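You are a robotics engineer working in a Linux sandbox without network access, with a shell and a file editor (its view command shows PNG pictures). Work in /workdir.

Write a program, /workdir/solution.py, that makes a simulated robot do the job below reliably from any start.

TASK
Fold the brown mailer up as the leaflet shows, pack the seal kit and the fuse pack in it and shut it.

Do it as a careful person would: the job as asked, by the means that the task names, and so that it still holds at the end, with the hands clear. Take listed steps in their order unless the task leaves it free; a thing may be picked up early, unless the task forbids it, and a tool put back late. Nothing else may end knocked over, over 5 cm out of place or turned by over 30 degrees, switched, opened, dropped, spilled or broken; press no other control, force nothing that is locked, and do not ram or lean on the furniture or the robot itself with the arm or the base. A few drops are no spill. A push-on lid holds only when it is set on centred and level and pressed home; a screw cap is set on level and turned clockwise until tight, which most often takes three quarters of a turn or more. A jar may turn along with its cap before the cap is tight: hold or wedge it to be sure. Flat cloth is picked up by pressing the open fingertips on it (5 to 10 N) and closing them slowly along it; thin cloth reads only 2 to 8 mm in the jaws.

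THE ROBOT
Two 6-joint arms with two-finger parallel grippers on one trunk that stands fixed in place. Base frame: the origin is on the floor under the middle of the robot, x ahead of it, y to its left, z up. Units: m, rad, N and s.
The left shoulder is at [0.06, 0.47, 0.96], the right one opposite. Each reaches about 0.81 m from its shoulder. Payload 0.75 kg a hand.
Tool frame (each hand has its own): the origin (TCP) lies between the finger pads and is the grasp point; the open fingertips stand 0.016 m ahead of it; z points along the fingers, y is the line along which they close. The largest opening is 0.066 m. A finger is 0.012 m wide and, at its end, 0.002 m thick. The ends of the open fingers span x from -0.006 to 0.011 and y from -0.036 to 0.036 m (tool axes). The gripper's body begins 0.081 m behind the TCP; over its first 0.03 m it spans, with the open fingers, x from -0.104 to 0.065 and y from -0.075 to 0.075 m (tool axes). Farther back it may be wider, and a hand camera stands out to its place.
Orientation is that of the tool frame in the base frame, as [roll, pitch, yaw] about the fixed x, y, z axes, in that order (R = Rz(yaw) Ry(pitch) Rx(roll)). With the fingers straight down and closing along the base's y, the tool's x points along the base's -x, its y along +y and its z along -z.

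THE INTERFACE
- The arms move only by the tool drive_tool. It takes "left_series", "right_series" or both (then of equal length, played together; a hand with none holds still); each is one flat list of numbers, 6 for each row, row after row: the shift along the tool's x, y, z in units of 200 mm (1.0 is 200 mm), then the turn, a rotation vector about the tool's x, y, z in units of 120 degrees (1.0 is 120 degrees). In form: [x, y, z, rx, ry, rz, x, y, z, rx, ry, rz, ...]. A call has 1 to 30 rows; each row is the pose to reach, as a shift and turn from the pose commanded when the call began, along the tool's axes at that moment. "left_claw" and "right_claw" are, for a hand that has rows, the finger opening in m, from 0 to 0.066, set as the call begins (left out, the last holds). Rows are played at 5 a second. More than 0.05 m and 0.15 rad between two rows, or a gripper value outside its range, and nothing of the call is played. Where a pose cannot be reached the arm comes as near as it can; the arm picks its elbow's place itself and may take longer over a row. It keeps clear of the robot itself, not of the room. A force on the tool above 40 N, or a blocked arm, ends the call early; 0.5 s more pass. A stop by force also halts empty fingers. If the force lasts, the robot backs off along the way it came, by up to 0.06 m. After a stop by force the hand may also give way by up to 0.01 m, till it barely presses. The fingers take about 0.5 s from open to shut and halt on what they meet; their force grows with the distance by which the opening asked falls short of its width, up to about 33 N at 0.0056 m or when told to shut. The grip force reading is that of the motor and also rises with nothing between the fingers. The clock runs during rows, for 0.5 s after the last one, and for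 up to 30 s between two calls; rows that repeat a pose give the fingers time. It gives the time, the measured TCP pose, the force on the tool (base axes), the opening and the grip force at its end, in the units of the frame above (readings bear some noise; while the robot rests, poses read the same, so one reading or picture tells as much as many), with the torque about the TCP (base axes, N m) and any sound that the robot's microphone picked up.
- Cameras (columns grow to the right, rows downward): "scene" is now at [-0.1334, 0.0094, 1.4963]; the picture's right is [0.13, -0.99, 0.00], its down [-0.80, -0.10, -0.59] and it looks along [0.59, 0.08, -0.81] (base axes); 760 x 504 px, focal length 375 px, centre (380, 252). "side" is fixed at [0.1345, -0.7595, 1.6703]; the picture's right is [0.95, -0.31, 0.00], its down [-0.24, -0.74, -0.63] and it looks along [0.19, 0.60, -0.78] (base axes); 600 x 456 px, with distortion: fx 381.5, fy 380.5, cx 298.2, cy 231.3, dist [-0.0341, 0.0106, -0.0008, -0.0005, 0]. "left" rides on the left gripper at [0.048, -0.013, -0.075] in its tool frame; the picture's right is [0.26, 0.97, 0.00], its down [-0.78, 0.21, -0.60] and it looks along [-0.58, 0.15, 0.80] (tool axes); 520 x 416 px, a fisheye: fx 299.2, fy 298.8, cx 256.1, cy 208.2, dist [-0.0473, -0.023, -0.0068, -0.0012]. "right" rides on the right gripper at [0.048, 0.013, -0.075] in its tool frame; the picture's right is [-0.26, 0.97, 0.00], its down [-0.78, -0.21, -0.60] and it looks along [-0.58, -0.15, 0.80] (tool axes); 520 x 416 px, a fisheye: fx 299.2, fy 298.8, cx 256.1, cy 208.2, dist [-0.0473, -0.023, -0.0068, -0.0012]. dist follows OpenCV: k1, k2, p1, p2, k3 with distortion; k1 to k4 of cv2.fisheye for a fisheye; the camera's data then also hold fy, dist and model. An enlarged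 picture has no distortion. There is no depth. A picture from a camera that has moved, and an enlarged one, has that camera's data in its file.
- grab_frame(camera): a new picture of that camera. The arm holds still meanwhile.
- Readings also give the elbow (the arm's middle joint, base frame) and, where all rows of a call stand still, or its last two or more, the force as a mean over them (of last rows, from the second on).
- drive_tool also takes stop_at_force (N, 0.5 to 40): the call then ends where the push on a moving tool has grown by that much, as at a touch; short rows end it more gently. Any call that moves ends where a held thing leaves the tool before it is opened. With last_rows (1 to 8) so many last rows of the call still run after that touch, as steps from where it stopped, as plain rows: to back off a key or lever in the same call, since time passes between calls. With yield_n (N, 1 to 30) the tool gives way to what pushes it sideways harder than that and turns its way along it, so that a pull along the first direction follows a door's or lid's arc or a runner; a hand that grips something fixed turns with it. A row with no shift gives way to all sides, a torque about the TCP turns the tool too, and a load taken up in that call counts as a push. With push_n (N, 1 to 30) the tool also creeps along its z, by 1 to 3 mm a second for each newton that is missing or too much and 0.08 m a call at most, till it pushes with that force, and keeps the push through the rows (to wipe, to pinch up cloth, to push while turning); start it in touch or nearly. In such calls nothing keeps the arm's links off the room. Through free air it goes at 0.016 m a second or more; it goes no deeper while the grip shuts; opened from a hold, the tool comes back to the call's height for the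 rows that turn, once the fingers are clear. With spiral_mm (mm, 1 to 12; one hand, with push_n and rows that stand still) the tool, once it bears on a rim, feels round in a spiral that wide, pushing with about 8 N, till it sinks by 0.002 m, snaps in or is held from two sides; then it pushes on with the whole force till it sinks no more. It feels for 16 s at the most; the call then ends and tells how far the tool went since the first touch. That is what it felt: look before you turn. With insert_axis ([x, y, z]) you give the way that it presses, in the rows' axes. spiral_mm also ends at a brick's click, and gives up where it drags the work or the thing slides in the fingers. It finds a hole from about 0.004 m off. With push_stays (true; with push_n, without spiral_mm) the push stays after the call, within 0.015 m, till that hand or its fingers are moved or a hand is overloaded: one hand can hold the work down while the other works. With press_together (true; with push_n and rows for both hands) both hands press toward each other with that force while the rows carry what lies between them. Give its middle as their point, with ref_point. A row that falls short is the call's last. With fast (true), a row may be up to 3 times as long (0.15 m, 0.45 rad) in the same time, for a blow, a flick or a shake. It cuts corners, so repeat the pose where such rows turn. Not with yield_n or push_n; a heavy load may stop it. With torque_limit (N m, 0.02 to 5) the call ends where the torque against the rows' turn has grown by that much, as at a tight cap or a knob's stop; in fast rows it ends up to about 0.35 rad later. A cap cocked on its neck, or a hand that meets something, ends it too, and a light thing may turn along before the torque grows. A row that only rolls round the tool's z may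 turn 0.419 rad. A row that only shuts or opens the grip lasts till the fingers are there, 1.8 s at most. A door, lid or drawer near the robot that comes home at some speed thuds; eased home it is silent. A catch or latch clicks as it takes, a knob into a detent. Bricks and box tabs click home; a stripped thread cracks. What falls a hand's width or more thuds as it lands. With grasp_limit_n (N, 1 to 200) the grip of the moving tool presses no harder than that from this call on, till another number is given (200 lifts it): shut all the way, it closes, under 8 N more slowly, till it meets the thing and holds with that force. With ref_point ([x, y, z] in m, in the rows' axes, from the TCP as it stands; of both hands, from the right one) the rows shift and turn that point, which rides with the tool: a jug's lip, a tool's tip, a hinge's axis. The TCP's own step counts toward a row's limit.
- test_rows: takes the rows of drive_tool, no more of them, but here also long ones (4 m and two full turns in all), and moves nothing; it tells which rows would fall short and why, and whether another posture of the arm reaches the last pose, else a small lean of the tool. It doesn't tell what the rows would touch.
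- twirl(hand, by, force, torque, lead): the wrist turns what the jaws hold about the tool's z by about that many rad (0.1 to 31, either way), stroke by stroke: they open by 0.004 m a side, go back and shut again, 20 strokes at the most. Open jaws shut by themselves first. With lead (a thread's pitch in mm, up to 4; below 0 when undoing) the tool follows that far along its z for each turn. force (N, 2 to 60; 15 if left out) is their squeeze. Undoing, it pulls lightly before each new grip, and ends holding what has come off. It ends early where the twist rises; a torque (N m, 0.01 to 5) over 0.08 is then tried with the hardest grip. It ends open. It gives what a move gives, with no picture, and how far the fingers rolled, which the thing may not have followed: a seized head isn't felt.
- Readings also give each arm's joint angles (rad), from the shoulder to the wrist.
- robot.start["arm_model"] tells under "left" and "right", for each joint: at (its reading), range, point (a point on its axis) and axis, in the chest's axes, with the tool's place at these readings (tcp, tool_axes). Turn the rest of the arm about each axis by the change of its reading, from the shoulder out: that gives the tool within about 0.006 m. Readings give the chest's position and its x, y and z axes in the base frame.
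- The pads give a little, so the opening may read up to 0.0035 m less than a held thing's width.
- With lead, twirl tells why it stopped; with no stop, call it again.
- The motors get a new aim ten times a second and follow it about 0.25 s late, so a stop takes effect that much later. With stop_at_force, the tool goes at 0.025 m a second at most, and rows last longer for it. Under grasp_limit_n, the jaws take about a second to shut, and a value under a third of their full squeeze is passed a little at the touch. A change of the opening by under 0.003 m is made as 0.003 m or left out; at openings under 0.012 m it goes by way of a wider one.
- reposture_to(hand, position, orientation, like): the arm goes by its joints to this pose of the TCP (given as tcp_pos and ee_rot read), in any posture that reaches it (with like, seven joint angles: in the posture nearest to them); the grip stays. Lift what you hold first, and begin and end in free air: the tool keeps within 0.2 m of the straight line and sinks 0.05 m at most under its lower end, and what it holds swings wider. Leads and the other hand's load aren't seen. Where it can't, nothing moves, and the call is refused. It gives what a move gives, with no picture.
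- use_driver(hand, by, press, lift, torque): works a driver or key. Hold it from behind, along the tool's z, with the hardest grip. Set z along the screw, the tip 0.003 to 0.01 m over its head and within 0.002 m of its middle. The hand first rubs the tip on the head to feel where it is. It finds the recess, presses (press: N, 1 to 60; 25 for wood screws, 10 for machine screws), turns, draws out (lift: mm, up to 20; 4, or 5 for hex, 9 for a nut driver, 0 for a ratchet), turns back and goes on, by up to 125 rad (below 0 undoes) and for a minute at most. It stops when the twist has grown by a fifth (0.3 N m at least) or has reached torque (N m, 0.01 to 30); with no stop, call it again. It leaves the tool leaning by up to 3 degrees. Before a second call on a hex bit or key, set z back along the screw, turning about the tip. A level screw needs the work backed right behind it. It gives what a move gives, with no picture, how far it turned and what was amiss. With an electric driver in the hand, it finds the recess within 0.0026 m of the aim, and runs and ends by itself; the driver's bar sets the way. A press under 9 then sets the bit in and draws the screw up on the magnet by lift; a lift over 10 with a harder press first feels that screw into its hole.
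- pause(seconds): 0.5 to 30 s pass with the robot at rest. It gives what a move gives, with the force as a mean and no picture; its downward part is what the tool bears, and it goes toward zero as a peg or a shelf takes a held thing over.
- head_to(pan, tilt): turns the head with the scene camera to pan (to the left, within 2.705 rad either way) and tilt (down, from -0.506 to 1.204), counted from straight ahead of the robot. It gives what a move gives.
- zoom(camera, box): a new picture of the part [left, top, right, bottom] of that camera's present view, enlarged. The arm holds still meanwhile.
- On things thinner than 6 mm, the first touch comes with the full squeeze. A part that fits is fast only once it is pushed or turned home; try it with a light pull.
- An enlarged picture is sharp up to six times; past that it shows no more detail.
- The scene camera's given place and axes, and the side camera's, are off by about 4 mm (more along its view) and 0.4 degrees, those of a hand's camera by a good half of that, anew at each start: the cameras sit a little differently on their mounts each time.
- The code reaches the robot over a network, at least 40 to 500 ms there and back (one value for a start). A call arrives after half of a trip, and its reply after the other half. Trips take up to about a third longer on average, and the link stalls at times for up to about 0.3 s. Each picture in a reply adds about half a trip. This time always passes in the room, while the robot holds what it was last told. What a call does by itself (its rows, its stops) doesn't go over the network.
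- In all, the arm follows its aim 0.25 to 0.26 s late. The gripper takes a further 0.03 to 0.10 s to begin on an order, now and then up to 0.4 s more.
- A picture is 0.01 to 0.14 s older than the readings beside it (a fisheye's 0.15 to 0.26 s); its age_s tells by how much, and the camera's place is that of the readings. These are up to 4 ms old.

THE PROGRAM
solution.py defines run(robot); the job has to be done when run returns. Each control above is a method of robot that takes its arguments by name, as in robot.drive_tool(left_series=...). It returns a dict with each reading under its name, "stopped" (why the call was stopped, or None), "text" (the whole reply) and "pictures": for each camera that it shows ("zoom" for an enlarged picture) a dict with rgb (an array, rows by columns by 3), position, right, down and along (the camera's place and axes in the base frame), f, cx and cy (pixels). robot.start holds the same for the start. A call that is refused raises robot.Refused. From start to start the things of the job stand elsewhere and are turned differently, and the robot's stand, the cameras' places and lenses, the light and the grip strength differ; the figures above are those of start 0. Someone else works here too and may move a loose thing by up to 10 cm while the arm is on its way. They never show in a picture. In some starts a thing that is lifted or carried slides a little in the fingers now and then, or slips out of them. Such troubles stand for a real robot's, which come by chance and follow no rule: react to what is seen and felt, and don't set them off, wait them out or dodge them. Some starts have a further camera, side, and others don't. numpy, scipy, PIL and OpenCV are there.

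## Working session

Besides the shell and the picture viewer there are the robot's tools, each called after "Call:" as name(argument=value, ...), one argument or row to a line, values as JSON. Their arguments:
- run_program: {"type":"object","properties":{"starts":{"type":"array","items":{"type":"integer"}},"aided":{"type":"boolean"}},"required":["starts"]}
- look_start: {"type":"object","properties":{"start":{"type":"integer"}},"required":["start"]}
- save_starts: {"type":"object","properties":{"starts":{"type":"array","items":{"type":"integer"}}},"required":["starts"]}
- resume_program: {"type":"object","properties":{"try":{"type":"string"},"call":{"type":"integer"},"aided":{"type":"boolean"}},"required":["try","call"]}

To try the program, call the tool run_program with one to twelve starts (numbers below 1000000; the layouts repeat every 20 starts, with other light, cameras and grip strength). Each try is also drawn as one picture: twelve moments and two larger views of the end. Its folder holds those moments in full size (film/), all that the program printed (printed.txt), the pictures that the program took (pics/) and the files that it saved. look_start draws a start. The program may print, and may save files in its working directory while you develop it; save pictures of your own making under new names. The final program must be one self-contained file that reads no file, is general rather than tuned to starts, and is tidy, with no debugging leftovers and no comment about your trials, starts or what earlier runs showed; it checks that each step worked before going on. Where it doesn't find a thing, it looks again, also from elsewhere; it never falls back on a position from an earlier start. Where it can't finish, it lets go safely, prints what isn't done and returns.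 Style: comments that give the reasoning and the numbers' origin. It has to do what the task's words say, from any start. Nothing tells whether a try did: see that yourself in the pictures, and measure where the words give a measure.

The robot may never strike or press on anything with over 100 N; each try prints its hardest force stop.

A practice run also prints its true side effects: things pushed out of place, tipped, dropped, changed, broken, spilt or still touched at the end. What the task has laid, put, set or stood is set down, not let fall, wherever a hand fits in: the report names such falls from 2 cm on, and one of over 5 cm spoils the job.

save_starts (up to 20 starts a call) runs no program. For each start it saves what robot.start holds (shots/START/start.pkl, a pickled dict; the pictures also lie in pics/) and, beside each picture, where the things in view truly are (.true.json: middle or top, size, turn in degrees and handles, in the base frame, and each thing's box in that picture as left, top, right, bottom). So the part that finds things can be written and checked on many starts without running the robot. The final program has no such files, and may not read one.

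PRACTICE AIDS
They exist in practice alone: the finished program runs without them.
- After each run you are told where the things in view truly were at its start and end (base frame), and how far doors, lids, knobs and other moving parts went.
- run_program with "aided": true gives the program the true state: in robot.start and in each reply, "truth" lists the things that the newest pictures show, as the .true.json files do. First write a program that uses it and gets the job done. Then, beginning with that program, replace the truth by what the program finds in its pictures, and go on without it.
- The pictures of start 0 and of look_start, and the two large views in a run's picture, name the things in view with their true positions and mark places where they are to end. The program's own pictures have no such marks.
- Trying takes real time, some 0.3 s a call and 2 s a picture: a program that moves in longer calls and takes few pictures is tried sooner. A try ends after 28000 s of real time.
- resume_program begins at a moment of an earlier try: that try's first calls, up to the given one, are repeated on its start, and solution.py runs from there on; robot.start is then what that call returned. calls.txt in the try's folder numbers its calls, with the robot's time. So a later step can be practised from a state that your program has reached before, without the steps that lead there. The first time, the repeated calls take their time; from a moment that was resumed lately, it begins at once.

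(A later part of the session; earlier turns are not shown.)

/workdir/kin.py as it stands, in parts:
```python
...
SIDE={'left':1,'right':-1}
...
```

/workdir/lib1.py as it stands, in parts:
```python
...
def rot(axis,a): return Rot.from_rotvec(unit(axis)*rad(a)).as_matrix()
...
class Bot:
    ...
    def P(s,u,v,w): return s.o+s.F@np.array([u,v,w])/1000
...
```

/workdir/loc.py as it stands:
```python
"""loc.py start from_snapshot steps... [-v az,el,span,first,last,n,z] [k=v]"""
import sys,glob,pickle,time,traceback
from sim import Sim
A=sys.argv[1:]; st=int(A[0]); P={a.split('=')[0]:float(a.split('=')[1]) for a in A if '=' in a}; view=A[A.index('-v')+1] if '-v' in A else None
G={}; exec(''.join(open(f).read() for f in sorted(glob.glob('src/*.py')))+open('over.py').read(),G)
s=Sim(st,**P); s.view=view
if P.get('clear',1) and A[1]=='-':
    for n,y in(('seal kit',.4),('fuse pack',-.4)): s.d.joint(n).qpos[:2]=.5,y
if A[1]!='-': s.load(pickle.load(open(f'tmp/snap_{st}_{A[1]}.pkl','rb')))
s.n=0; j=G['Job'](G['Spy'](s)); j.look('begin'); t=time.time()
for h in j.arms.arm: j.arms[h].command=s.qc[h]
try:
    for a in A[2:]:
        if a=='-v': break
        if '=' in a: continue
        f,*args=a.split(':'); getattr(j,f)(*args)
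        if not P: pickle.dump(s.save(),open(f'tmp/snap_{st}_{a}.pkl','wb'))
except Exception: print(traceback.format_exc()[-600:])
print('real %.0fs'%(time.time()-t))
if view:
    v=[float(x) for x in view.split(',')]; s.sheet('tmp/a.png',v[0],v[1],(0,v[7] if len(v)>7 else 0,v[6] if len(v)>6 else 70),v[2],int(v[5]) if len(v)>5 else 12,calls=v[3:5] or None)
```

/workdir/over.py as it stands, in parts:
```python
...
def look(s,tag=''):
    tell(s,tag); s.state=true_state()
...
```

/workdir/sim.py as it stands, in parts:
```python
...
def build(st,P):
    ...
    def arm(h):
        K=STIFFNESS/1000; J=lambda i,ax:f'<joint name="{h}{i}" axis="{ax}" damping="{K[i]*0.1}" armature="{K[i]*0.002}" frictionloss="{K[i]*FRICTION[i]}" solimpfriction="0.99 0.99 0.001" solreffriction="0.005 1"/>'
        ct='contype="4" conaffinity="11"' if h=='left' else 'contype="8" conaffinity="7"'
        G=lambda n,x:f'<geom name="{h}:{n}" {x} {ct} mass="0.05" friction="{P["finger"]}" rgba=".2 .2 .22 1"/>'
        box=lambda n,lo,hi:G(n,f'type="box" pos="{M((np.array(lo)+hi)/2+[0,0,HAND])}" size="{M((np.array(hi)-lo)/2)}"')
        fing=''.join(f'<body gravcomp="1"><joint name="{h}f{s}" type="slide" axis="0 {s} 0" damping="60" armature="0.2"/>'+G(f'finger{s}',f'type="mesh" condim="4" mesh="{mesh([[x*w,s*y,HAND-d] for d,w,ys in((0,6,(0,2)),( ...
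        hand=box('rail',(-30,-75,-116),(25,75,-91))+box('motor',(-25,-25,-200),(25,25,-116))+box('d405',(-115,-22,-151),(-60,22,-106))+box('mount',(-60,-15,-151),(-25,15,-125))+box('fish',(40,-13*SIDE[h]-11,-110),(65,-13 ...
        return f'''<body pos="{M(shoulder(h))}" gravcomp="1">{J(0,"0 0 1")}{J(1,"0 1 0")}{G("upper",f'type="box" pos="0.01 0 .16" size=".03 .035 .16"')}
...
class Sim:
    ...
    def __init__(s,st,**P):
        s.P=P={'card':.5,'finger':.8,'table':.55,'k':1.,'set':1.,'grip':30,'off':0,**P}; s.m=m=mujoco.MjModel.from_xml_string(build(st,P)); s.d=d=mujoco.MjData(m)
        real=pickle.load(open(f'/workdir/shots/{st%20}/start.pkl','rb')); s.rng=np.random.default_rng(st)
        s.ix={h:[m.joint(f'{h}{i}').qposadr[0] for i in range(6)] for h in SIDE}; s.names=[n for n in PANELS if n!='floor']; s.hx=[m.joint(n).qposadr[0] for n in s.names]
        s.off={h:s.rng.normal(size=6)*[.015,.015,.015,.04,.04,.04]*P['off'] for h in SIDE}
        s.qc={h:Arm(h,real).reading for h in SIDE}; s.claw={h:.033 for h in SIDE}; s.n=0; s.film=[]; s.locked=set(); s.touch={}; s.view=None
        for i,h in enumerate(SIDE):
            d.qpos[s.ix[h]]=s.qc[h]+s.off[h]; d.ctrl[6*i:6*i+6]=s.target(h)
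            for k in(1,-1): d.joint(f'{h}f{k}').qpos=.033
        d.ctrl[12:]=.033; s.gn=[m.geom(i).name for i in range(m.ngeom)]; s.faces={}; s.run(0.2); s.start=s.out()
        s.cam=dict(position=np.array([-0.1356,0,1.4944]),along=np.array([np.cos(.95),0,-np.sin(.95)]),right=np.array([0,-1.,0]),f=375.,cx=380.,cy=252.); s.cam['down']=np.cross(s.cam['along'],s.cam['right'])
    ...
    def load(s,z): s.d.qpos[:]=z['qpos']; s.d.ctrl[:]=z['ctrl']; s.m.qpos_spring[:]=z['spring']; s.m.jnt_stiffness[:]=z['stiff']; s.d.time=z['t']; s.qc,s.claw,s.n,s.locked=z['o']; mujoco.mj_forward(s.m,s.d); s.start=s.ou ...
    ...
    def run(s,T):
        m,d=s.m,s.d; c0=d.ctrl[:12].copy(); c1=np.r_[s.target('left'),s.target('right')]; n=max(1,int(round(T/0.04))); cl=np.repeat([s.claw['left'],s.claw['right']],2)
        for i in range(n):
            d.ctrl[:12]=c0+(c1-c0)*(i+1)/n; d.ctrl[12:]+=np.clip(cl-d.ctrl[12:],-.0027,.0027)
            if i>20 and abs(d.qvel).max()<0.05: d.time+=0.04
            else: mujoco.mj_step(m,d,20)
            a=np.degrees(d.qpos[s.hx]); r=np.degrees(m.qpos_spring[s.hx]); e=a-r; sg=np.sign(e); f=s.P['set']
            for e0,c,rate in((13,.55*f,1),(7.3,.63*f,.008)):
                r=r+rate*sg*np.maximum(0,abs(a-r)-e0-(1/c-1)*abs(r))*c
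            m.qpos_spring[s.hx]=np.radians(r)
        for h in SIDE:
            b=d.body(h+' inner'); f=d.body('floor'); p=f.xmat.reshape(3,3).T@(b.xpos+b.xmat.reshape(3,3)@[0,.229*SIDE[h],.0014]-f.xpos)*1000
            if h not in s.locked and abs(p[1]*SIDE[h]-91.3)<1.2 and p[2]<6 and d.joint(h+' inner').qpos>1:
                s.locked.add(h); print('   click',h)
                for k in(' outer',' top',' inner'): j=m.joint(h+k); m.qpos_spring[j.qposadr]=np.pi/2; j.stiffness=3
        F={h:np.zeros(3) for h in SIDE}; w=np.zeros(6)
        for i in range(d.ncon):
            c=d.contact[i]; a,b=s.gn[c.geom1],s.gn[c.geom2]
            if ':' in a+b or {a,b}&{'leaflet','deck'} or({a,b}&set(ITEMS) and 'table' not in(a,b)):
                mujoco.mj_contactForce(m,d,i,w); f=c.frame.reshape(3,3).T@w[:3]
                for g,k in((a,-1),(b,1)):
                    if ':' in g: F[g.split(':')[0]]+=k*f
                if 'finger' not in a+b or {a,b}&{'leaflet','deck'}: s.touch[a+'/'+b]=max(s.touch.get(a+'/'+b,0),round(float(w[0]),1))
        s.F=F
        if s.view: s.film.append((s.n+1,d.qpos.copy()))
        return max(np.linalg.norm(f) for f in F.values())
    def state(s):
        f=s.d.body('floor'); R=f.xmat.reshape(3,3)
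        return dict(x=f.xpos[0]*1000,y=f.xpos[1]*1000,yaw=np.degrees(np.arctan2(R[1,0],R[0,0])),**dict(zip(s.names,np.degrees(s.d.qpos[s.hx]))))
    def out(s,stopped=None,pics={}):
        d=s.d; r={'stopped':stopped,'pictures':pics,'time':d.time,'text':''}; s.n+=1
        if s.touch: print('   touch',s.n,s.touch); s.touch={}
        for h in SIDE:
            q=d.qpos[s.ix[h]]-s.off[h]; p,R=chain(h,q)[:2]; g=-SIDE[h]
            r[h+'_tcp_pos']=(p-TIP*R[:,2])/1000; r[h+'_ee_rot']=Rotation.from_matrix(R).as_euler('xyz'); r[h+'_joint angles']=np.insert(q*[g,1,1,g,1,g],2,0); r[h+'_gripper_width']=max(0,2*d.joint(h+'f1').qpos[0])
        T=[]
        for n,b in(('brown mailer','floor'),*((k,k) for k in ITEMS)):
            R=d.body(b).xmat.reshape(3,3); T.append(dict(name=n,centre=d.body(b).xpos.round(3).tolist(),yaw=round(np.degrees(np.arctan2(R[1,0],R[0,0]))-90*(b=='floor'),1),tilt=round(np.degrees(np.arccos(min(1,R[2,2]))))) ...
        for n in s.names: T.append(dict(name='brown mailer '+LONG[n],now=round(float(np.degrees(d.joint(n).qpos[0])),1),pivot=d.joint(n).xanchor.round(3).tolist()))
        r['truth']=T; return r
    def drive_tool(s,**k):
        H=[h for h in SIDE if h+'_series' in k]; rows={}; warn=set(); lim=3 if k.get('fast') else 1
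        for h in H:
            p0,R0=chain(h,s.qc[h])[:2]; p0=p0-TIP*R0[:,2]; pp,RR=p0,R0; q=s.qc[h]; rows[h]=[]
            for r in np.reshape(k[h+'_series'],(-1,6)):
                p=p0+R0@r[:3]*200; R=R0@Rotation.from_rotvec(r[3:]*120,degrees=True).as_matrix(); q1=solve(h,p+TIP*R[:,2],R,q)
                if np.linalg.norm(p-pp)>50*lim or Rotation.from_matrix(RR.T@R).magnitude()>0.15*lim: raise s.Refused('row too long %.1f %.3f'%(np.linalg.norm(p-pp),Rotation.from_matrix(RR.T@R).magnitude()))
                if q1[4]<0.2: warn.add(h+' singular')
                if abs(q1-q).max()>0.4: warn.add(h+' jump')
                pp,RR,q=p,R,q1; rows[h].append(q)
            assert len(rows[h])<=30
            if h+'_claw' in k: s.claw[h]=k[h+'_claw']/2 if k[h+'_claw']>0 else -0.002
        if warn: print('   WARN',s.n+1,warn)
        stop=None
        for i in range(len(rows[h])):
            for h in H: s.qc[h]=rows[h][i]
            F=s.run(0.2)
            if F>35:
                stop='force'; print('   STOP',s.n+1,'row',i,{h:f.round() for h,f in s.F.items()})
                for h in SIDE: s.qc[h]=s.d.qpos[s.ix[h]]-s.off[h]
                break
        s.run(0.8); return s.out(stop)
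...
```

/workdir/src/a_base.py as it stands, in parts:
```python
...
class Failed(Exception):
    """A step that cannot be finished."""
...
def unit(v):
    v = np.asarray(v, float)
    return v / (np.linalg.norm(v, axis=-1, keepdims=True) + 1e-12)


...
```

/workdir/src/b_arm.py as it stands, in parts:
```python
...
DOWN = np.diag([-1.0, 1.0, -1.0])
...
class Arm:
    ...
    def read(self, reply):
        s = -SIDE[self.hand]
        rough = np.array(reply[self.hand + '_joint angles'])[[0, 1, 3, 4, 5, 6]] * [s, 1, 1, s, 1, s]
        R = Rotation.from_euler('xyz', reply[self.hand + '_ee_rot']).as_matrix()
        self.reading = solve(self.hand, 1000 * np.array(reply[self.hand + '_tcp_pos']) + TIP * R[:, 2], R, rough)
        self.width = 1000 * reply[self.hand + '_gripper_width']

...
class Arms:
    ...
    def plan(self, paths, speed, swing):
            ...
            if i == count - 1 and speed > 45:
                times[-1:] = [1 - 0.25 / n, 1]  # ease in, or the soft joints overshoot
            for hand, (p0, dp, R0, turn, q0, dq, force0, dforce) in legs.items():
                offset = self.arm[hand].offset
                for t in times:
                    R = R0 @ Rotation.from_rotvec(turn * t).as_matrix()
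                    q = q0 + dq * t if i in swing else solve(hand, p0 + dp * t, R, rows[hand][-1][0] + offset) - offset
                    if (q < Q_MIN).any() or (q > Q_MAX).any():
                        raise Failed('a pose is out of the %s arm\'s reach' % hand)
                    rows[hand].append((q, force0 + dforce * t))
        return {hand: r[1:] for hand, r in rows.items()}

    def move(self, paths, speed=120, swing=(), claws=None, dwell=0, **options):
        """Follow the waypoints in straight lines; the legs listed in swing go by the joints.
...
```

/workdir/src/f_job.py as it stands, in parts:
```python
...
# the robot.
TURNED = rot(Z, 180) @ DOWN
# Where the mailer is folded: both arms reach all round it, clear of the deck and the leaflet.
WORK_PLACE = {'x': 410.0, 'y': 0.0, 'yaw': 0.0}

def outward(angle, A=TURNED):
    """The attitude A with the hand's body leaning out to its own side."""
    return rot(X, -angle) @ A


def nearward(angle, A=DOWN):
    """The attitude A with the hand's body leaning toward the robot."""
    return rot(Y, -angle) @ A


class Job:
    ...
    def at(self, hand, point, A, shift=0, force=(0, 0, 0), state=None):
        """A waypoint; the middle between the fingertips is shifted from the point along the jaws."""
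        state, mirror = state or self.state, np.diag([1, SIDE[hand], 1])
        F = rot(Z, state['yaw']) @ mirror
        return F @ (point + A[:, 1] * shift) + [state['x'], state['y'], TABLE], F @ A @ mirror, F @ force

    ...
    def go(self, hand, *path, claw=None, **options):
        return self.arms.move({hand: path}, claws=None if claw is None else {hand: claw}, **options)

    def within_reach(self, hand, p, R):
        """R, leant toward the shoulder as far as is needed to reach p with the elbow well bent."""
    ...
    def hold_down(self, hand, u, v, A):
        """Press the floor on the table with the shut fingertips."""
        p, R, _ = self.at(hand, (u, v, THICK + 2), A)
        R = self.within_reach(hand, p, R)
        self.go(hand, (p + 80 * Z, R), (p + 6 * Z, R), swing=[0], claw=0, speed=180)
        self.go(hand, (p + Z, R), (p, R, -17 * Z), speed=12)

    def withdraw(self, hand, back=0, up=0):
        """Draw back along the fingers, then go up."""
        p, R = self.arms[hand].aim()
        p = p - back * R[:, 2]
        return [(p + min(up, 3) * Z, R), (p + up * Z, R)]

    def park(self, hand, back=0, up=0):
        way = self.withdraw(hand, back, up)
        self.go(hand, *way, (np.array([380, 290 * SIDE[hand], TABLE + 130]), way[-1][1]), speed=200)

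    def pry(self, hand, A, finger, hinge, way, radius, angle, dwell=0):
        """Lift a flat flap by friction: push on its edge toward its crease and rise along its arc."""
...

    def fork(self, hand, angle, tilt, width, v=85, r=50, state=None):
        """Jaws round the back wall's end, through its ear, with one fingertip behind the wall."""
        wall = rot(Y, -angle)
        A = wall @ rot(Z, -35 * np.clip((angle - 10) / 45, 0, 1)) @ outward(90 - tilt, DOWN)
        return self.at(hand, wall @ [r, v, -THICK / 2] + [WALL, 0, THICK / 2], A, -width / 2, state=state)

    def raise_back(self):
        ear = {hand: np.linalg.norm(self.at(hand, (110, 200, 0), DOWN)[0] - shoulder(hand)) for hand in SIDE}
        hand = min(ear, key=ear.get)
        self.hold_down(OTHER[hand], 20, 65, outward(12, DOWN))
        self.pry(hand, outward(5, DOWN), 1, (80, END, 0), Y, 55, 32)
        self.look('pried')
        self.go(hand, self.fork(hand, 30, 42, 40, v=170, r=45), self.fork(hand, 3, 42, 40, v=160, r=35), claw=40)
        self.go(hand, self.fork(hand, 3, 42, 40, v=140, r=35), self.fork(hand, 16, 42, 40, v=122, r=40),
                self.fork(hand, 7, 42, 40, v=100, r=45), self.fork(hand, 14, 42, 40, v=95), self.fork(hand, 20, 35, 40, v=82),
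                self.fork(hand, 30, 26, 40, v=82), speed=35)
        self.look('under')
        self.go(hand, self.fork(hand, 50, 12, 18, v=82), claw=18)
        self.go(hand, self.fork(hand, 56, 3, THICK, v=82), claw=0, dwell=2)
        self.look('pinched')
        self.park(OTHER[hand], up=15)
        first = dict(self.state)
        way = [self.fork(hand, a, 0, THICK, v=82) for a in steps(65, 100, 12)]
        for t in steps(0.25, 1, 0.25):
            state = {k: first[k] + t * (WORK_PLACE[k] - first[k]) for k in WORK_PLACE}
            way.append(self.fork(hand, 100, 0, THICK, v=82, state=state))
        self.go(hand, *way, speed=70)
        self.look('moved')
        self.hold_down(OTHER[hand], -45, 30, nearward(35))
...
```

View /workdir/tmp/a.png

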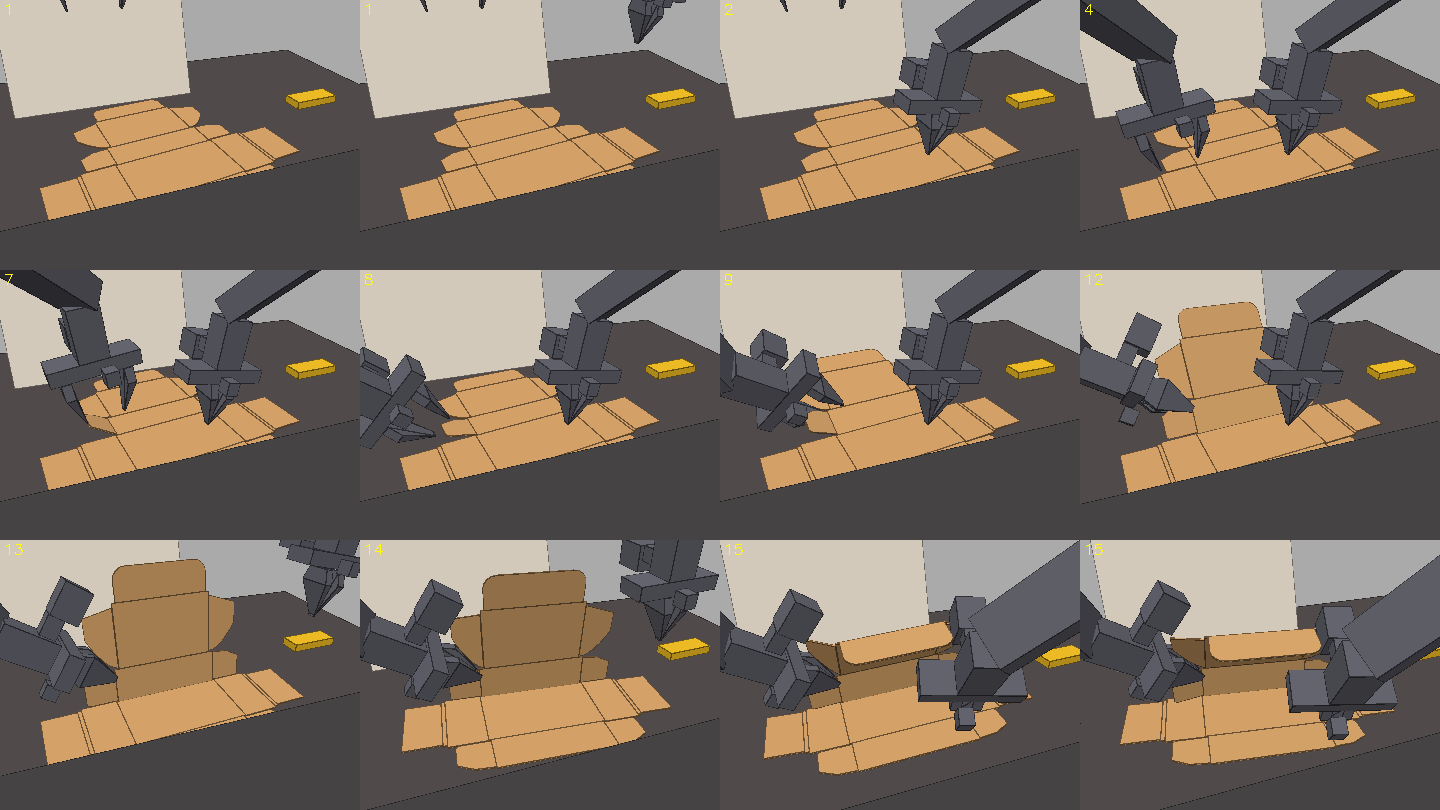

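```bash
cd /workdir; ls runs/002_start0/pics runs/003_start6/pics | head -40; ls pics
```

```text
runs/002_start0/pics:
000_left.json
000_left.png
000_right.json
000_right.png
000_scene.json
000_scene.png
000_side.json
000_side.png
001_zoom.json
001_zoom.png
002_zoom.json
002_zoom.png
003_zoom.json
003_zoom.png
004_zoom.json
004_zoom.png
005_zoom.json
005_zoom.png
006_zoom.json
006_zoom.png
007_zoom.json
007_zoom.png
008_zoom.json
008_zoom.png
009_zoom.json
009_zoom.png
010_zoom.json
010_zoom.png
011_zoom.json
011_zoom.png
012_zoom.json
012_zoom.png
013_zoom.json
013_zoom.png
014_zoom.json
014_zoom.png

runs/003_start6/pics:
000_left.json
```

View /workdir/runs/002_start0/pics/001_zoom.png

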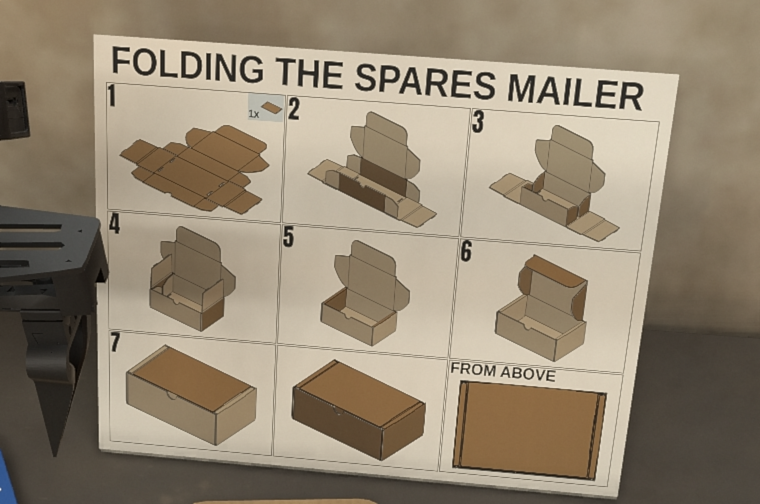

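```bash
cd /workdir; python - <<'E'
import json
d=json.load(open('shots/6/pics/000_scene.true.json'))
for t in d['things']: print(t)
print([k for k in d if k!='things'])
E
tail -30 runs/020_start6/printed.txt | cut -c1-300; ls runs/020_start6
```

```text
{'name': 'brown mailer', 'centre': [0.343, -0.005, 0.741], 'size': [0.196, 0.118, 0.003], 'yaw': -83.0, 'tilt': 0, 'foot_top_z': [0.74, 0.743], 'box': [370, 240, 442, 277]}
{'name': 'seal kit', 'centre': [0.539, 0.279, 0.749], 'size': [0.125, 0.052, 0.019], 'yaw': 55.0, 'tilt': 0, 'foot_top_z': [0.74, 0.759], 'box': [301, 181, 340, 212]}
{'name': 'brown mailer inside', 'top': [0.347, -0.004, 0.743], 'size': [0.152, 0.091], 'yaw': -83.0}
{'name': 'fuse pack', 'centre': [0.5, -0.23, 0.749], 'size': [0.11, 0.048, 0.018], 'yaw': -88.0, 'tilt': 0, 'foot_top_z': [0.74, 0.758], 'box': [464, 211, 504, 229]}
{'name': 'brown mailer left outer wall', 'centre': [0.327, 0.124, 0.741], 'moves': 'turns', 'axis': [0.99, 0.12, 0.0], 'pivot': [0.331, 0.093, 0.741], 'now': -0.0, 'shut_open': [90.0, 0.0], 'box': [346, 240, 370, 277]}
{'name': 'brown mailer left wall top', 'centre': [0.323, 0.159, 0.741], 'moves': 'turns', 'axis': [0.99, 0.12, 0.0], 'pivot': [0.323, 0.155, 0.741], 'now': 0.0, 'shut_open': [90.0, 0.0], 'box': [344, 242, 348, 276]}
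{'name': 'brown mailer left inner wall', 'centre': [0.318, 0.193, 0.741], 'handles': [[0.315, 0.216, 0.741]], 'moves': 'turns', 'axis': [0.99, 0.12, 0.0], 'pivot': [0.322, 0.162, 0.741], 'now': 0.0, 'shut_open': [90.0, 0.0], 'box': [321, 242, 346, 276]}
{'name': 'brown mailer left back ear', 'centre': [0.416, 0.126, 0.741], 'handles': [[0.41, 0.146, 0.741]], 'moves': 'turns', 'axis': [0.99, 0.12, 0.0], 'pivot': [0.422, 0.1, 0.741], 'now': 0.0, 'shut_open': [90.0, 0.0], 'box': [352, 224, 371, 240]}
{'name': 'brown mailer left front ear', 'centre': [0.239, 0.104, 0.741], 'handles': [[0.241, 0.125, 0.741]], 'moves': 'turns', 'axis': [0.99, 0.12, 0.0], 'pivot': [0.241, 0.078, 0.741], 'now': -0.0, 'shut_open': [90.0, 0.0], 'box': [350, 277, 371, 293]}
{'name': 'brown mailer back wall', 'centre': [0.433, 0.006, 0.741], 'moves': 'turns', 'axis': [0.12, -0.99, 0.0], 'pivot': [0.401, 0.002, 0.741], 'now': -0.0, 'shut_open': [90.0, 0.0], 'box': [371, 223, 437, 241]}
{'name': 'brown mailer front wall', 'centre': [0.253, -0.016, 0.741], 'moves': 'turns', 'axis': [-0.12, 0.99, 0.0], 'pivot': [0.284, -0.012, 0.741], 'now': 0.0, 'shut_open': [90.0, 0.0], 'box': [371, 276, 444, 298]}
{'name': 'brown mailer left lid wing', 'centre': [0.508, 0.127, 0.741], 'handles': [[0.517, 0.151, 0.741]], 'moves': 'turns', 'axis': [0.99, 0.12, 0.0], 'pivot': [0.509, 0.103, 0.741], 'now': 0.0, 'shut_open': [90.0, 0.0], 'box': [357, 197, 374, 223]}
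{'name': 'brown mailer lid', 'centre': [0.521, 0.017, 0.741], 'moves': 'turns', 'axis': [0.12, -0.99, 0.0], 'pivot': [0.464, 0.01, 0.741], 'now': -0.0, 'shut_open': [90.0, 0.0], 'box': [374, 195, 432, 224]}
{'name': 'brown mailer right outer wall', 'centre': [0.359, -0.134, 0.741], 'moves': 'turns', 'axis': [-0.99, -0.12, 0.0], 'pivot': [0.355, -0.103, 0.741], 'now': -0.0, 'shut_open': [90.0, 0.0], 'box': [438, 240, 466, 277]}
{'name': 'brown mailer right back ear', 'centre': [0.446, -0.114, 0.741], 'handles': [[0.445, -0.135, 0.741]], 'moves': 'turns', 'axis': [-0.99, -0.12, 0.0], 'pivot': [0.445, -0.088, 0.741], 'now': 0.0, 'shut_open': [90.0, 0.0], 'box': [435, 224, 455, 240]}
{'name': 'brown mailer right front ear', 'centre': [0.269, -0.136, 0.741], 'handles': [[0.275, -0.156, 0.741]], 'moves': 'turns', 'axis': [-0.99, -0.12, 0.0], 'pivot': [0.264, -0.11, 0.741], 'now': -0.0, 'shut_open': [90.0, 0.0], 'box': [441, 277, 464, 297]}
['time_s']
4 hold l(-0.6 92.5 3.6) e(-0.6 2.5 -2.4) F(0 -1 -14) | (-1 1 1) -83.0  
edge [-1.8  0.5  0.6] 0.1
34.1
rest 11.9
18.7
120 0 112.6 112.6 rest 55.9 55.9
120 15 113.1 114.0 rest 67.1 67.1
120 15 113.4 113.9 rest 67.1 67.1
120 30 115.0 116.1 rest 68.5 68.5
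120 60 116.1 117.5 rest 69.3 69.3
120 120 114.8 116.2 rest 69.3 69.3
180 0 172.0 172.0 rest 89.6 89.6
180 30 172.0 172.0 rest 103.8 103.8
calls.txt
film
film.png
pics
printed.txt
solution.py
```

```bash
cd /workdir; python - <<'E'
import re
s=open('sim.py').read()
s=s.replace('''box=lambda n,lo,hi:G(n,f'type="box" pos''','''box=lambda n,lo,hi:G(n,f'margin="{P["near"]/1000}" gap="{P["near"]/1000}" type="box" pos''')
s=s.replace("'off':0,**P","'off':0,'near':6,**P")
s=s.replace("""s.touch[a+'/'+b]=max(s.touch.get(a+'/'+b,0),round(float(w[0]),1))""","""s.touch[a+'/'+b]=max(s.touch.get(a+'/'+b,-99),round(float(w[0]),1) if w[0]>0 else -round(float(c.dist)*1000))""")
s=s.replace("print('   touch',s.n,s.touch)","print('   touch',s.n,' '.join('%s=%s'%(k.replace('left','L').replace('right','R'),'%gN'%v if v>0 else '%gmm'%-v) for k,v in s.touch.items()))")
open('sim.py','w').write(s)
s=open('src/b_arm.py').read()
s=s.replace("""raise Failed('a pose is out of the %s arm\\'s reach' % hand)""","""raise Failed('a pose is out of the %s arm\\'s reach' % hand + str((i, q.round(2))))""")
open('src/b_arm.py','w').write(s)
s=open('src/f_job.py').read()
s=s.replace("TURNED = rot(Z, 180) @ DOWN\n","TURNED = rot(Z, 180) @ DOWN\nACROSS = rot(Z, 90) @ DOWN\n")
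s=s.replace("self.hold_down(OTHER[hand], 20, 65, outward(12, DOWN))","self.hold_down(OTHER[hand], 15, 35, outward(10, ACROSS))")
s=s.replace("self.fork(hand, 3, 42, 40, v=160, r=35), claw=40)","self.fork(hand, 3, 42, 40, v=160, r=35), claw=40, swing=[0])")
s=s.replace("self.park(OTHER[hand], up=15)","self.go(OTHER[hand], *self.withdraw(OTHER[hand], up=30), self.at(OTHER[hand], (15, 200, 80), outward(10, ACROSS)), self.at(OTHER[hand], (-45, 300, 80), nearward(35), state=WORK_PLACE), swing=[3], speed=200)")
open('src/f_job.py','w').write(s)
E
python -c "import mujoco; print(mujoco.__version__)"; python loc.py 6 - raise_back -v 120,25,600,8,30
```

```text
3.10.0
0 0s begin 343 -5 7.1 |   w 66 66 e 0 0
7 18s pried 343 -5 7.0 | lbe=13  w 66 0 e 1 2
9 27s under 343 -5 7.0 | back=27 lid=-4 lbe=19  w 40 0 e 11 2
   touch 11 L:d405/L wing=10mm
11 31s pinched 345 -6 5.8 | back=55 lid=7 lbe=0 lw=-26  w 3 0 e 11 2
   touch 12 L:d405/L wing=11mm
   touch 13 L:d405/L wing=10mm
13 41s moved 398 -11 -3.8 | front=3 back=94 lid=5 tilt 3 w 3 0 e 3 0
   touch 14 L:d405/L wing=11mm R:d405/tuck=10mm
   touch 15 L:d405/L wing=11mm
Traceback (most recent call last):
  File "/workdir/loc.py", line 16, in <module>
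    f,*args=a.split(':'); getattr(j,f)(*args)
                          ~~~~~~~~~~~~^^^^^^^
  File "<string>", line 375, in raise_back
  File "<string>", line 304, in go
  File "<string>", line 193, in move
  File "<string>", line 185, in plan
Failed: a pose is out of the left arm's reach(4, array([-0.58,  0.7 ,  1.86, -1.85,  0.68,  3.11]))

real 5s
```

View /workdir/tmp/a.png

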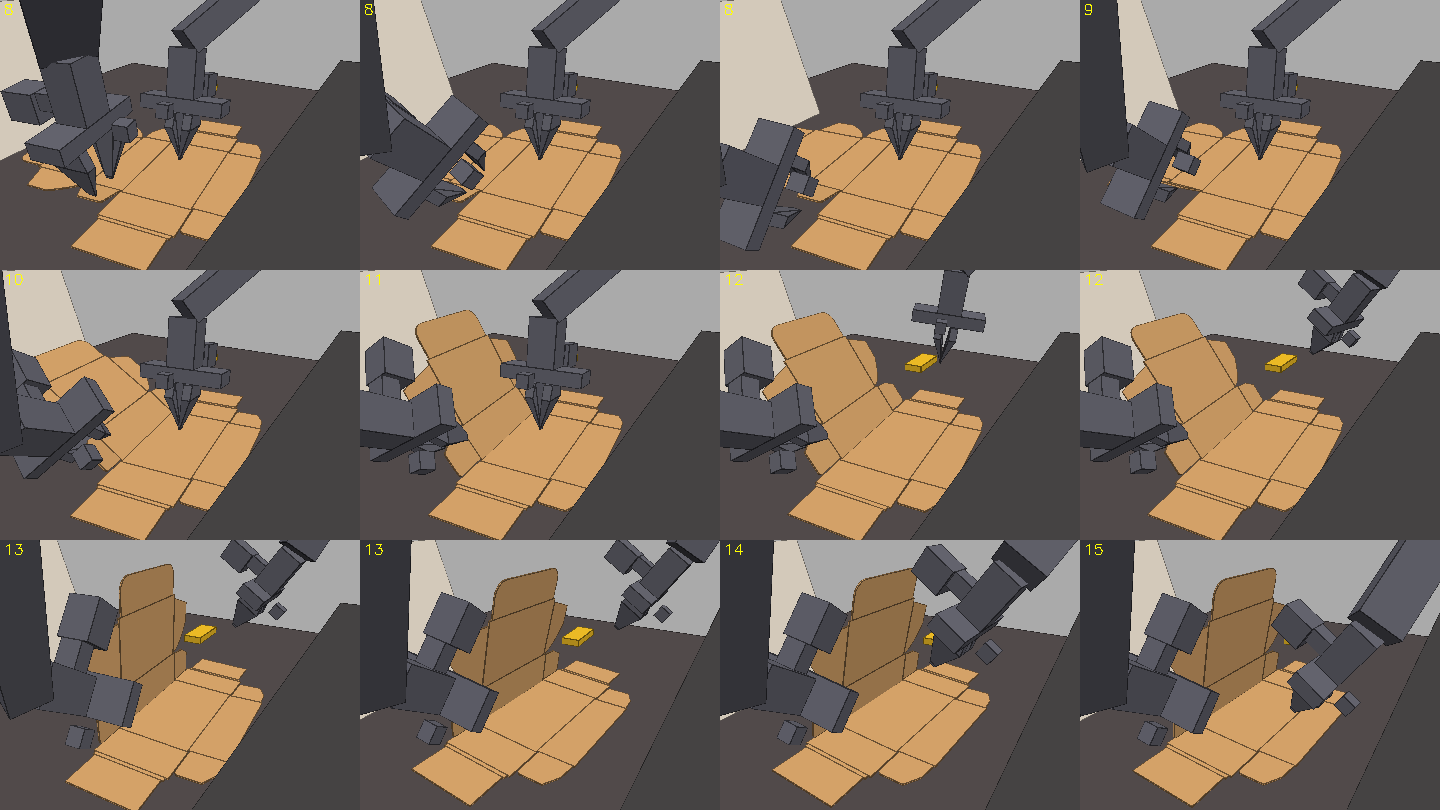

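```bash
cd /workdir; sed -i 's|margin="{P\["near"\]/1000}" gap|gap|' sim.py; python - <<'E'
s=open('src/f_job.py').read()
i=s.index("    def fork(")
s=s[:i]+'''    def drag(self, place):
        """Slide the blank with a fingertip of each hand on its floor: they grip it better than the table."""
        def touches(state, height, load=0, toward=None):
            way = {}
            for hand in SIDE:
                p, R, _ = self.at(hand, (10, 76, THICK + 2 + height), outward(15, ACROSS), state=state)
                ahead = unit(self.at(hand, (10, 76, THICK + 2), DOWN, state=toward)[0] - p) if toward else 0
                way[hand] = p, self.within_reach(hand, p, R), load * (TABLE_FRICTION * ahead - Z)
            return way

        def both(*ways, **options):
            self.arms.move({hand: [way[hand] for way in ways] for hand in SIDE}, **options)

        path = [{k: self.state[k] + t * (place[k] - self.state[k]) for k in place} for t in (0, 0.33, 0.67, 1, 1.1)]
        both(touches(path[0], 80), touches(path[0], 6), swing=[0], claws={hand: 0 for hand in SIDE}, speed=180)
        both(touches(path[0], 1), touches(path[0], 0, 7), speed=12)
        both(*[touches(here, 0, 7, toward) for here, toward in zip(path, path[1:])], speed=44)
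        both(touches(place, 0, 2), touches(place, 4), touches(place, 40))

    def fork(self, hand, angle, tilt, width, v=85, r=45):
        """Jaws round the back wall's end, through its ear, with one fingertip behind the wall."""
        A = rot(Y, -min(angle, 105)) @ rot(Z, -30 * np.clip((angle - 10) / 45, 0, 1)) @ outward(90 - tilt, DOWN)
        return self.at(hand, rot(Y, -angle) @ [r, v, -THICK / 2] + [WALL, 0, THICK / 2], A, -width / 2)

    def raise_back(self, hand='left'):
        self.drag(dict(WORK_PLACE, x=295))
        self.park(hand)
        self.look('dragged')
        self.hold_down(OTHER[hand], 0, 45, outward(15, ACROSS))
        self.pry(hand, outward(5, DOWN), 1, (80, END, 0), Y, 55, 32)
        self.look('pried')
        self.go(hand, self.fork(hand, 30, 42, 40, v=170), self.fork(hand, 3, 42, 40, v=160, r=35), claw=40, swing=[0])
        self.go(hand, self.fork(hand, 3, 42, 40, v=140, r=35), self.fork(hand, 16, 42, 40, v=122, r=40),
                self.fork(hand, 7, 42, 40, v=100), self.fork(hand, 14, 42, 40, v=95), self.fork(hand, 20, 35, 40, v=78),
                self.fork(hand, 30, 26, 40, v=78), speed=35)
        self.look('under')
        self.go(hand, self.fork(hand, 50, 12, 40, v=78), self.fork(hand, 70, 0, 40, v=78), self.fork(hand, 80, 0, 40, v=78))
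        self.look('up')
'''
s=s.replace("WORK_PLACE = {","TABLE_FRICTION = 0.55\nWORK_PLACE = {")
open('src/f_job.py','w').write(s)
E
for s in 6 3 8 15; do python loc.py $s - raise_back -v 120,25,600; done
```

```text
0 0s begin 343 -5 7.1 |   w 66 66 e 0 0
5 15s dragged 322 -3 4.4 |   w 0 0 e 0 0
12 30s pried 322 -3 4.4 | lbe=13  w 66 0 e 1 1
14 39s under 323 -4 4.1 | back=28 lid=-4 lbe=22  w 40 0 e 11 1
15 42s up 323 -4 3.8 | back=68 lid=6 lbe=18 lw=-16  w 40 0 e 17 1
real 5s
0 0s begin 366 125 30.0 |   w 66 66 e 0 0
   touch 1 seal kit/L wing=0.2N
   touch 2 seal kit/L wing=0.2N
   STOP 3 row 10 {'left': array([-3., 17., 31.]), 'right': array([0., 0., 0.])}
   touch 3 seal kit/L wing=0.4N
STOP 3 force
5 15s dragged 345 63 22.4 |   w 0 0 e 2 2
12 30s pried 345 63 22.4 | lbe=12  w 66 0 e 1 1
   STOP 14 row 13 {'left': array([-5.,  7.,  0.]), 'right': array([-3., -5., 36.])}
STOP 14 force
14 39s under 347 63 21.9 | back=2 lid=-3 lbe=36  w 40 0 e 0 2
15 42s up 355 60 17.4 | back=63 lbe=60  w 40 0 e 25 7
real 6s
0 0s begin 254 -29 24.0 |   w 66 66 e 0 0
Traceback (most recent call last):
  File "/workdir/loc.py", line 16, in <module>
    f,*args=a.split(':'); getattr(j,f)(*args)
                          ~~~~~~~~~~~~^^^^^^^
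  File "<string>", line 372, in raise_back
  File "<string>", line 361, in drag
  File "<string>", line 358, in both
  File "<string>", line 193, in move
  File "<string>", line 185, in plan
Failed: a pose is out of the left arm's reach(0, array([-1.19,  0.38,  1.85,  0.02,  0.65,  3.09]))

real 0s
0 0s begin 281 30 -32.9 |   w 66 66 e 0 0
   touch 1 L:rail/R:d405=5mm
   touch 2 deck/R:d405=18.4N
   STOP 3 row 3 {'left': array([-1.,  1.,  9.]), 'right': array([ 2.,  3., 35.])}
   touch 3 deck/R:d405=18.8N
STOP 3 force
Traceback (most recent call last):
  File "/workdir/loc.py", line 16, in <module>
    f,*args=a.split(':'); getattr(j,f)(*args)
                          ~~~~~~~~~~~~^^^^^^^
  File "<string>", line 372, in raise_back
  File "<string>", line 363, in drag
  File "<string>", line 358, in both
  File "<string>", line 193, in move
  File "<string>", line 185, in plan
Failed: a pose is out of the right arm's reach(1, array([ 1.13,  0.57,  1.85, -0.  ,  0.46, -3.14]))

real 1sTraceback (most recent call last):
  File "/workdir/loc.py", line 21, in <module>
    v=[float(x) for x in view.split(',')]; s.sheet('tmp/a.png',v[0],v[1],(0,v[7] if len(v)>7 else 0,v[6] if len(v)>6 else 70),v[2],int(v[5]) if len(v)>5 else 12,calls=v[3:5] or None)
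                                           ~~~~~~~^^^^^^^^^^^^^^^^^^^^^^^^^^^^^^^^^^^^^^^^^^^^^^^^^^^^^^^^^^^^^^^^^^^^^^^^^^^^^^^^^^^^^^^^^^^^^^^^^^^^^^^^^^^^^^^^^^^^^^^^^^^^^^^^^^^^
  File "/workdir/sim.py", line 173, in sheet
    s.d.qpos[:]=F[i][1]; mujoco.mj_kinematics(s.m,s.d); a=-np.array([cos(az)*cos(el),sin(az)*cos(el),sin(el)]); r=unit(np.cross(a,Z))
                ~^^^
IndexError: list index out of range
```

View /workdir/tmp/a.png

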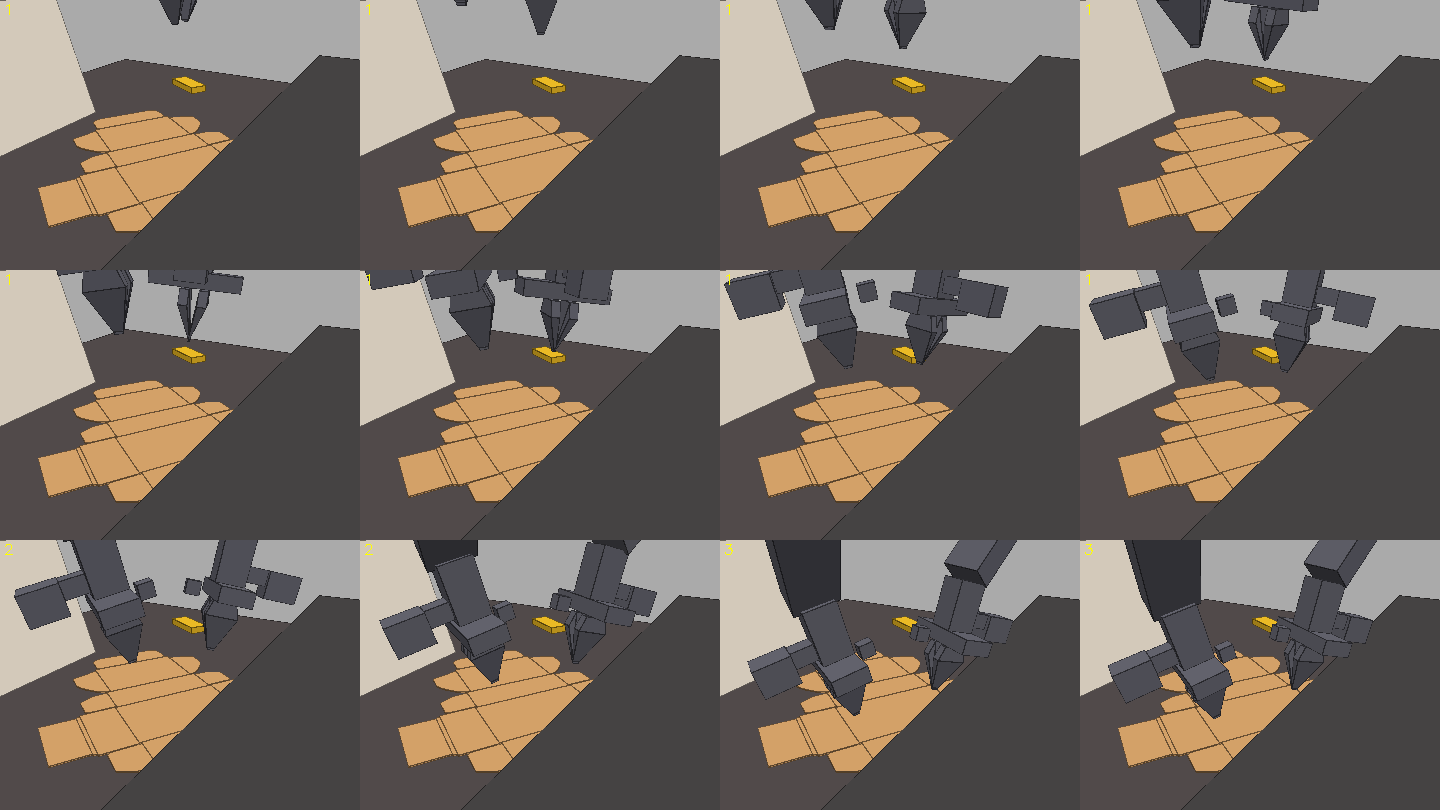

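```bash
cd /workdir; python - <<'E'
s=open('src/f_job.py').read()
s=s.replace("""p, R, _ = self.at(hand, (10, 76, THICK + 2 + height), outward(15, ACROSS), state=state)
                ahead = unit(self.at(hand, (10, 76, THICK + 2), DOWN, state=toward)[0] - p) if toward else 0""","""p = self.at(hand, (25, 80, THICK + 2 + height), DOWN, state=state)[0]
                R = self.at(hand, Z, outward(10, rot(Z, 50) @ DOWN), state=WORK_PLACE)[1]
                ahead = unit(self.at(hand, (25, 80, THICK + 2), DOWN, state=toward)[0] - p) if toward else 0""")
open('src/f_job.py','w').write(s)
s=open('sim.py').read()
s=s.replace("""            F=s.run(0.2)
""","""            F=s.run(0.2)
            if s.P.get('trace')==s.n+1: print('    ',i,*[f.round(1) for f in s.F.values()],*['%s=%.0f'%kv for kv in s.state().items() if abs(kv[1])>2])
""")
open('sim.py','w').write(s)
s=open('loc.py').read()
s=s.replace("if not P: pickle","if not set(P)-{'trace','near'}: pickle").replace("qpos[:2]=.5,y","qpos[:2]=.5,y*1.15")
open('loc.py','w').write(s)
E
for s in 6 3; do python loc.py $s - raise_back trace=3; done
```

```text
0 0s begin 343 -5 7.1 |   w 66 66 e 0 0
     0 [ 1.8  1.9 13.4] [ 2.  -2.3 13.8] x=343 y=-5 yaw=7
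     1 [4.  0.1 8.9] [4.7 0.6 6.5] x=343 y=-5 yaw=7
     2 [ 5.4  1.7 11.3] [ 5.3 -1.3  8. ] x=340 y=-5 yaw=7
     3 [0. 0. 0.] [0.2 0.1 0.2] x=338 y=-5 yaw=7
     4 [ 0.8 -0.5  1.2] [0.9 0.5 1.3] x=336 y=-5 yaw=6
     5 [ 0. -0.  0.] [0.5 0.1 0.7] x=334 y=-4 yaw=6
     6 [3.9 1.3 8.4] [ 5.2 -1.3  7.7] x=332 y=-4 yaw=6
     7 [4.1 1.4 7.8] [ 5.5 -2.2  9. ] x=330 y=-4 yaw=6
     8 [ 6.6  4.4 13.9] [0. 0. 0.] x=328 y=-4 yaw=6
     9 [4.  2.  9.5] [ 5.3 -1.8  7.4] x=326 y=-4 yaw=6
5 15s dragged 325 -4 5.2 |   w 0 0 e 0 0
12 29s pried 325 -4 5.2 | lbe=13  w 66 0 e 1 1
14 39s under 326 -4 5.0 | back=28 lid=-4 lbe=22  w 40 0 e 11 1
15 42s up 326 -4 4.7 | back=68 lid=6 lbe=17 lw=-17  w 40 0 e 16 1
real 5s
0 0s begin 366 125 30.0 |   w 66 66 e 0 0
     0 [ 0.2  4.4 12.4] [0.  0.1 9.2] x=366 y=125 yaw=30
     1 [ 3.4 14.4 20.7] [ 2.8  3.7 13.3] x=365 y=124 yaw=30
     2 [-0.   0.1  0.1] [0. 0. 0.] x=363 y=119 yaw=30
     3 [0. 0. 0.] [0. 0. 0.] x=361 y=116 yaw=29
     4 [ 3.4 11.5 21.4] [3.1 4.  8.2] x=360 y=112 yaw=29
     5 [0. 0. 0.] [2.4 4.2 8. ] x=358 y=108 yaw=29
     6 [0. 0. 0.] [2.5 5.  9.2] x=357 y=105 yaw=29
     7 [ 2.9 11.2 20.6] [0. 0. 0.] x=356 y=102 yaw=29
     8 [0. 0. 0.] [0.7 0.8 1.4] x=354 y=100 yaw=28
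     9 [0. 0. 0.] [0.5 0.6 1. ] x=353 y=96 yaw=28
     10 [0. 0. 0.] [0. 0. 0.] x=351 y=92 yaw=28
     11 [0. 0. 0.] [ 3.4  5.  10.7] x=349 y=89 yaw=27
     12 [0. 0. 0.] [1.1 1.4 2.3] x=347 y=85 yaw=27
     13 [-0.   0.2  0.3] [2.4 3.1 6.9] x=346 y=81 yaw=27
     14 [0. 0. 0.] [2.9 4.8 9.6] x=344 y=78 yaw=26
     15 [0. 0. 0.] [0. 0. 0.] x=342 y=74 yaw=26
     16 [0.  1.4 2. ] [0.1 0.1 0.2] x=340 y=70 yaw=25
     17 [-0.1  0.3  0.4] [0.7 0.7 1.2] x=339 y=65 yaw=25
     18 [-0.1  0.2  0.2] [3.  4.7 9.8] x=337 y=61 yaw=24
     19 [-0.2  6.   9.8] [3.6 4.3 9.3] x=335 y=57 yaw=24
     20 [ 2.3 11.1 20.3] [0. 0. 0.] x=334 y=53 yaw=24
     21 [0.2 5.9 9.3] [3.2 3.8 9.3] x=332 y=48 yaw=23
     22 [1.9 6.4 8.4] [ 3.6  4.8 14.9] x=331 y=44 yaw=23
5 15s dragged 330 43 22.8 |   w 0 0 e 0 1
12 28s pried 330 43 22.8 | lbe=12  w 66 0 e 1 1
14 38s under 331 42 22.1 | back=30 lid=-4 lbe=22  w 40 0 e 8 1
15 41s up 333 42 21.2 | back=72 lid=7 lbe=19 lw=-19  w 40 0 e 13 1
real 6s
```

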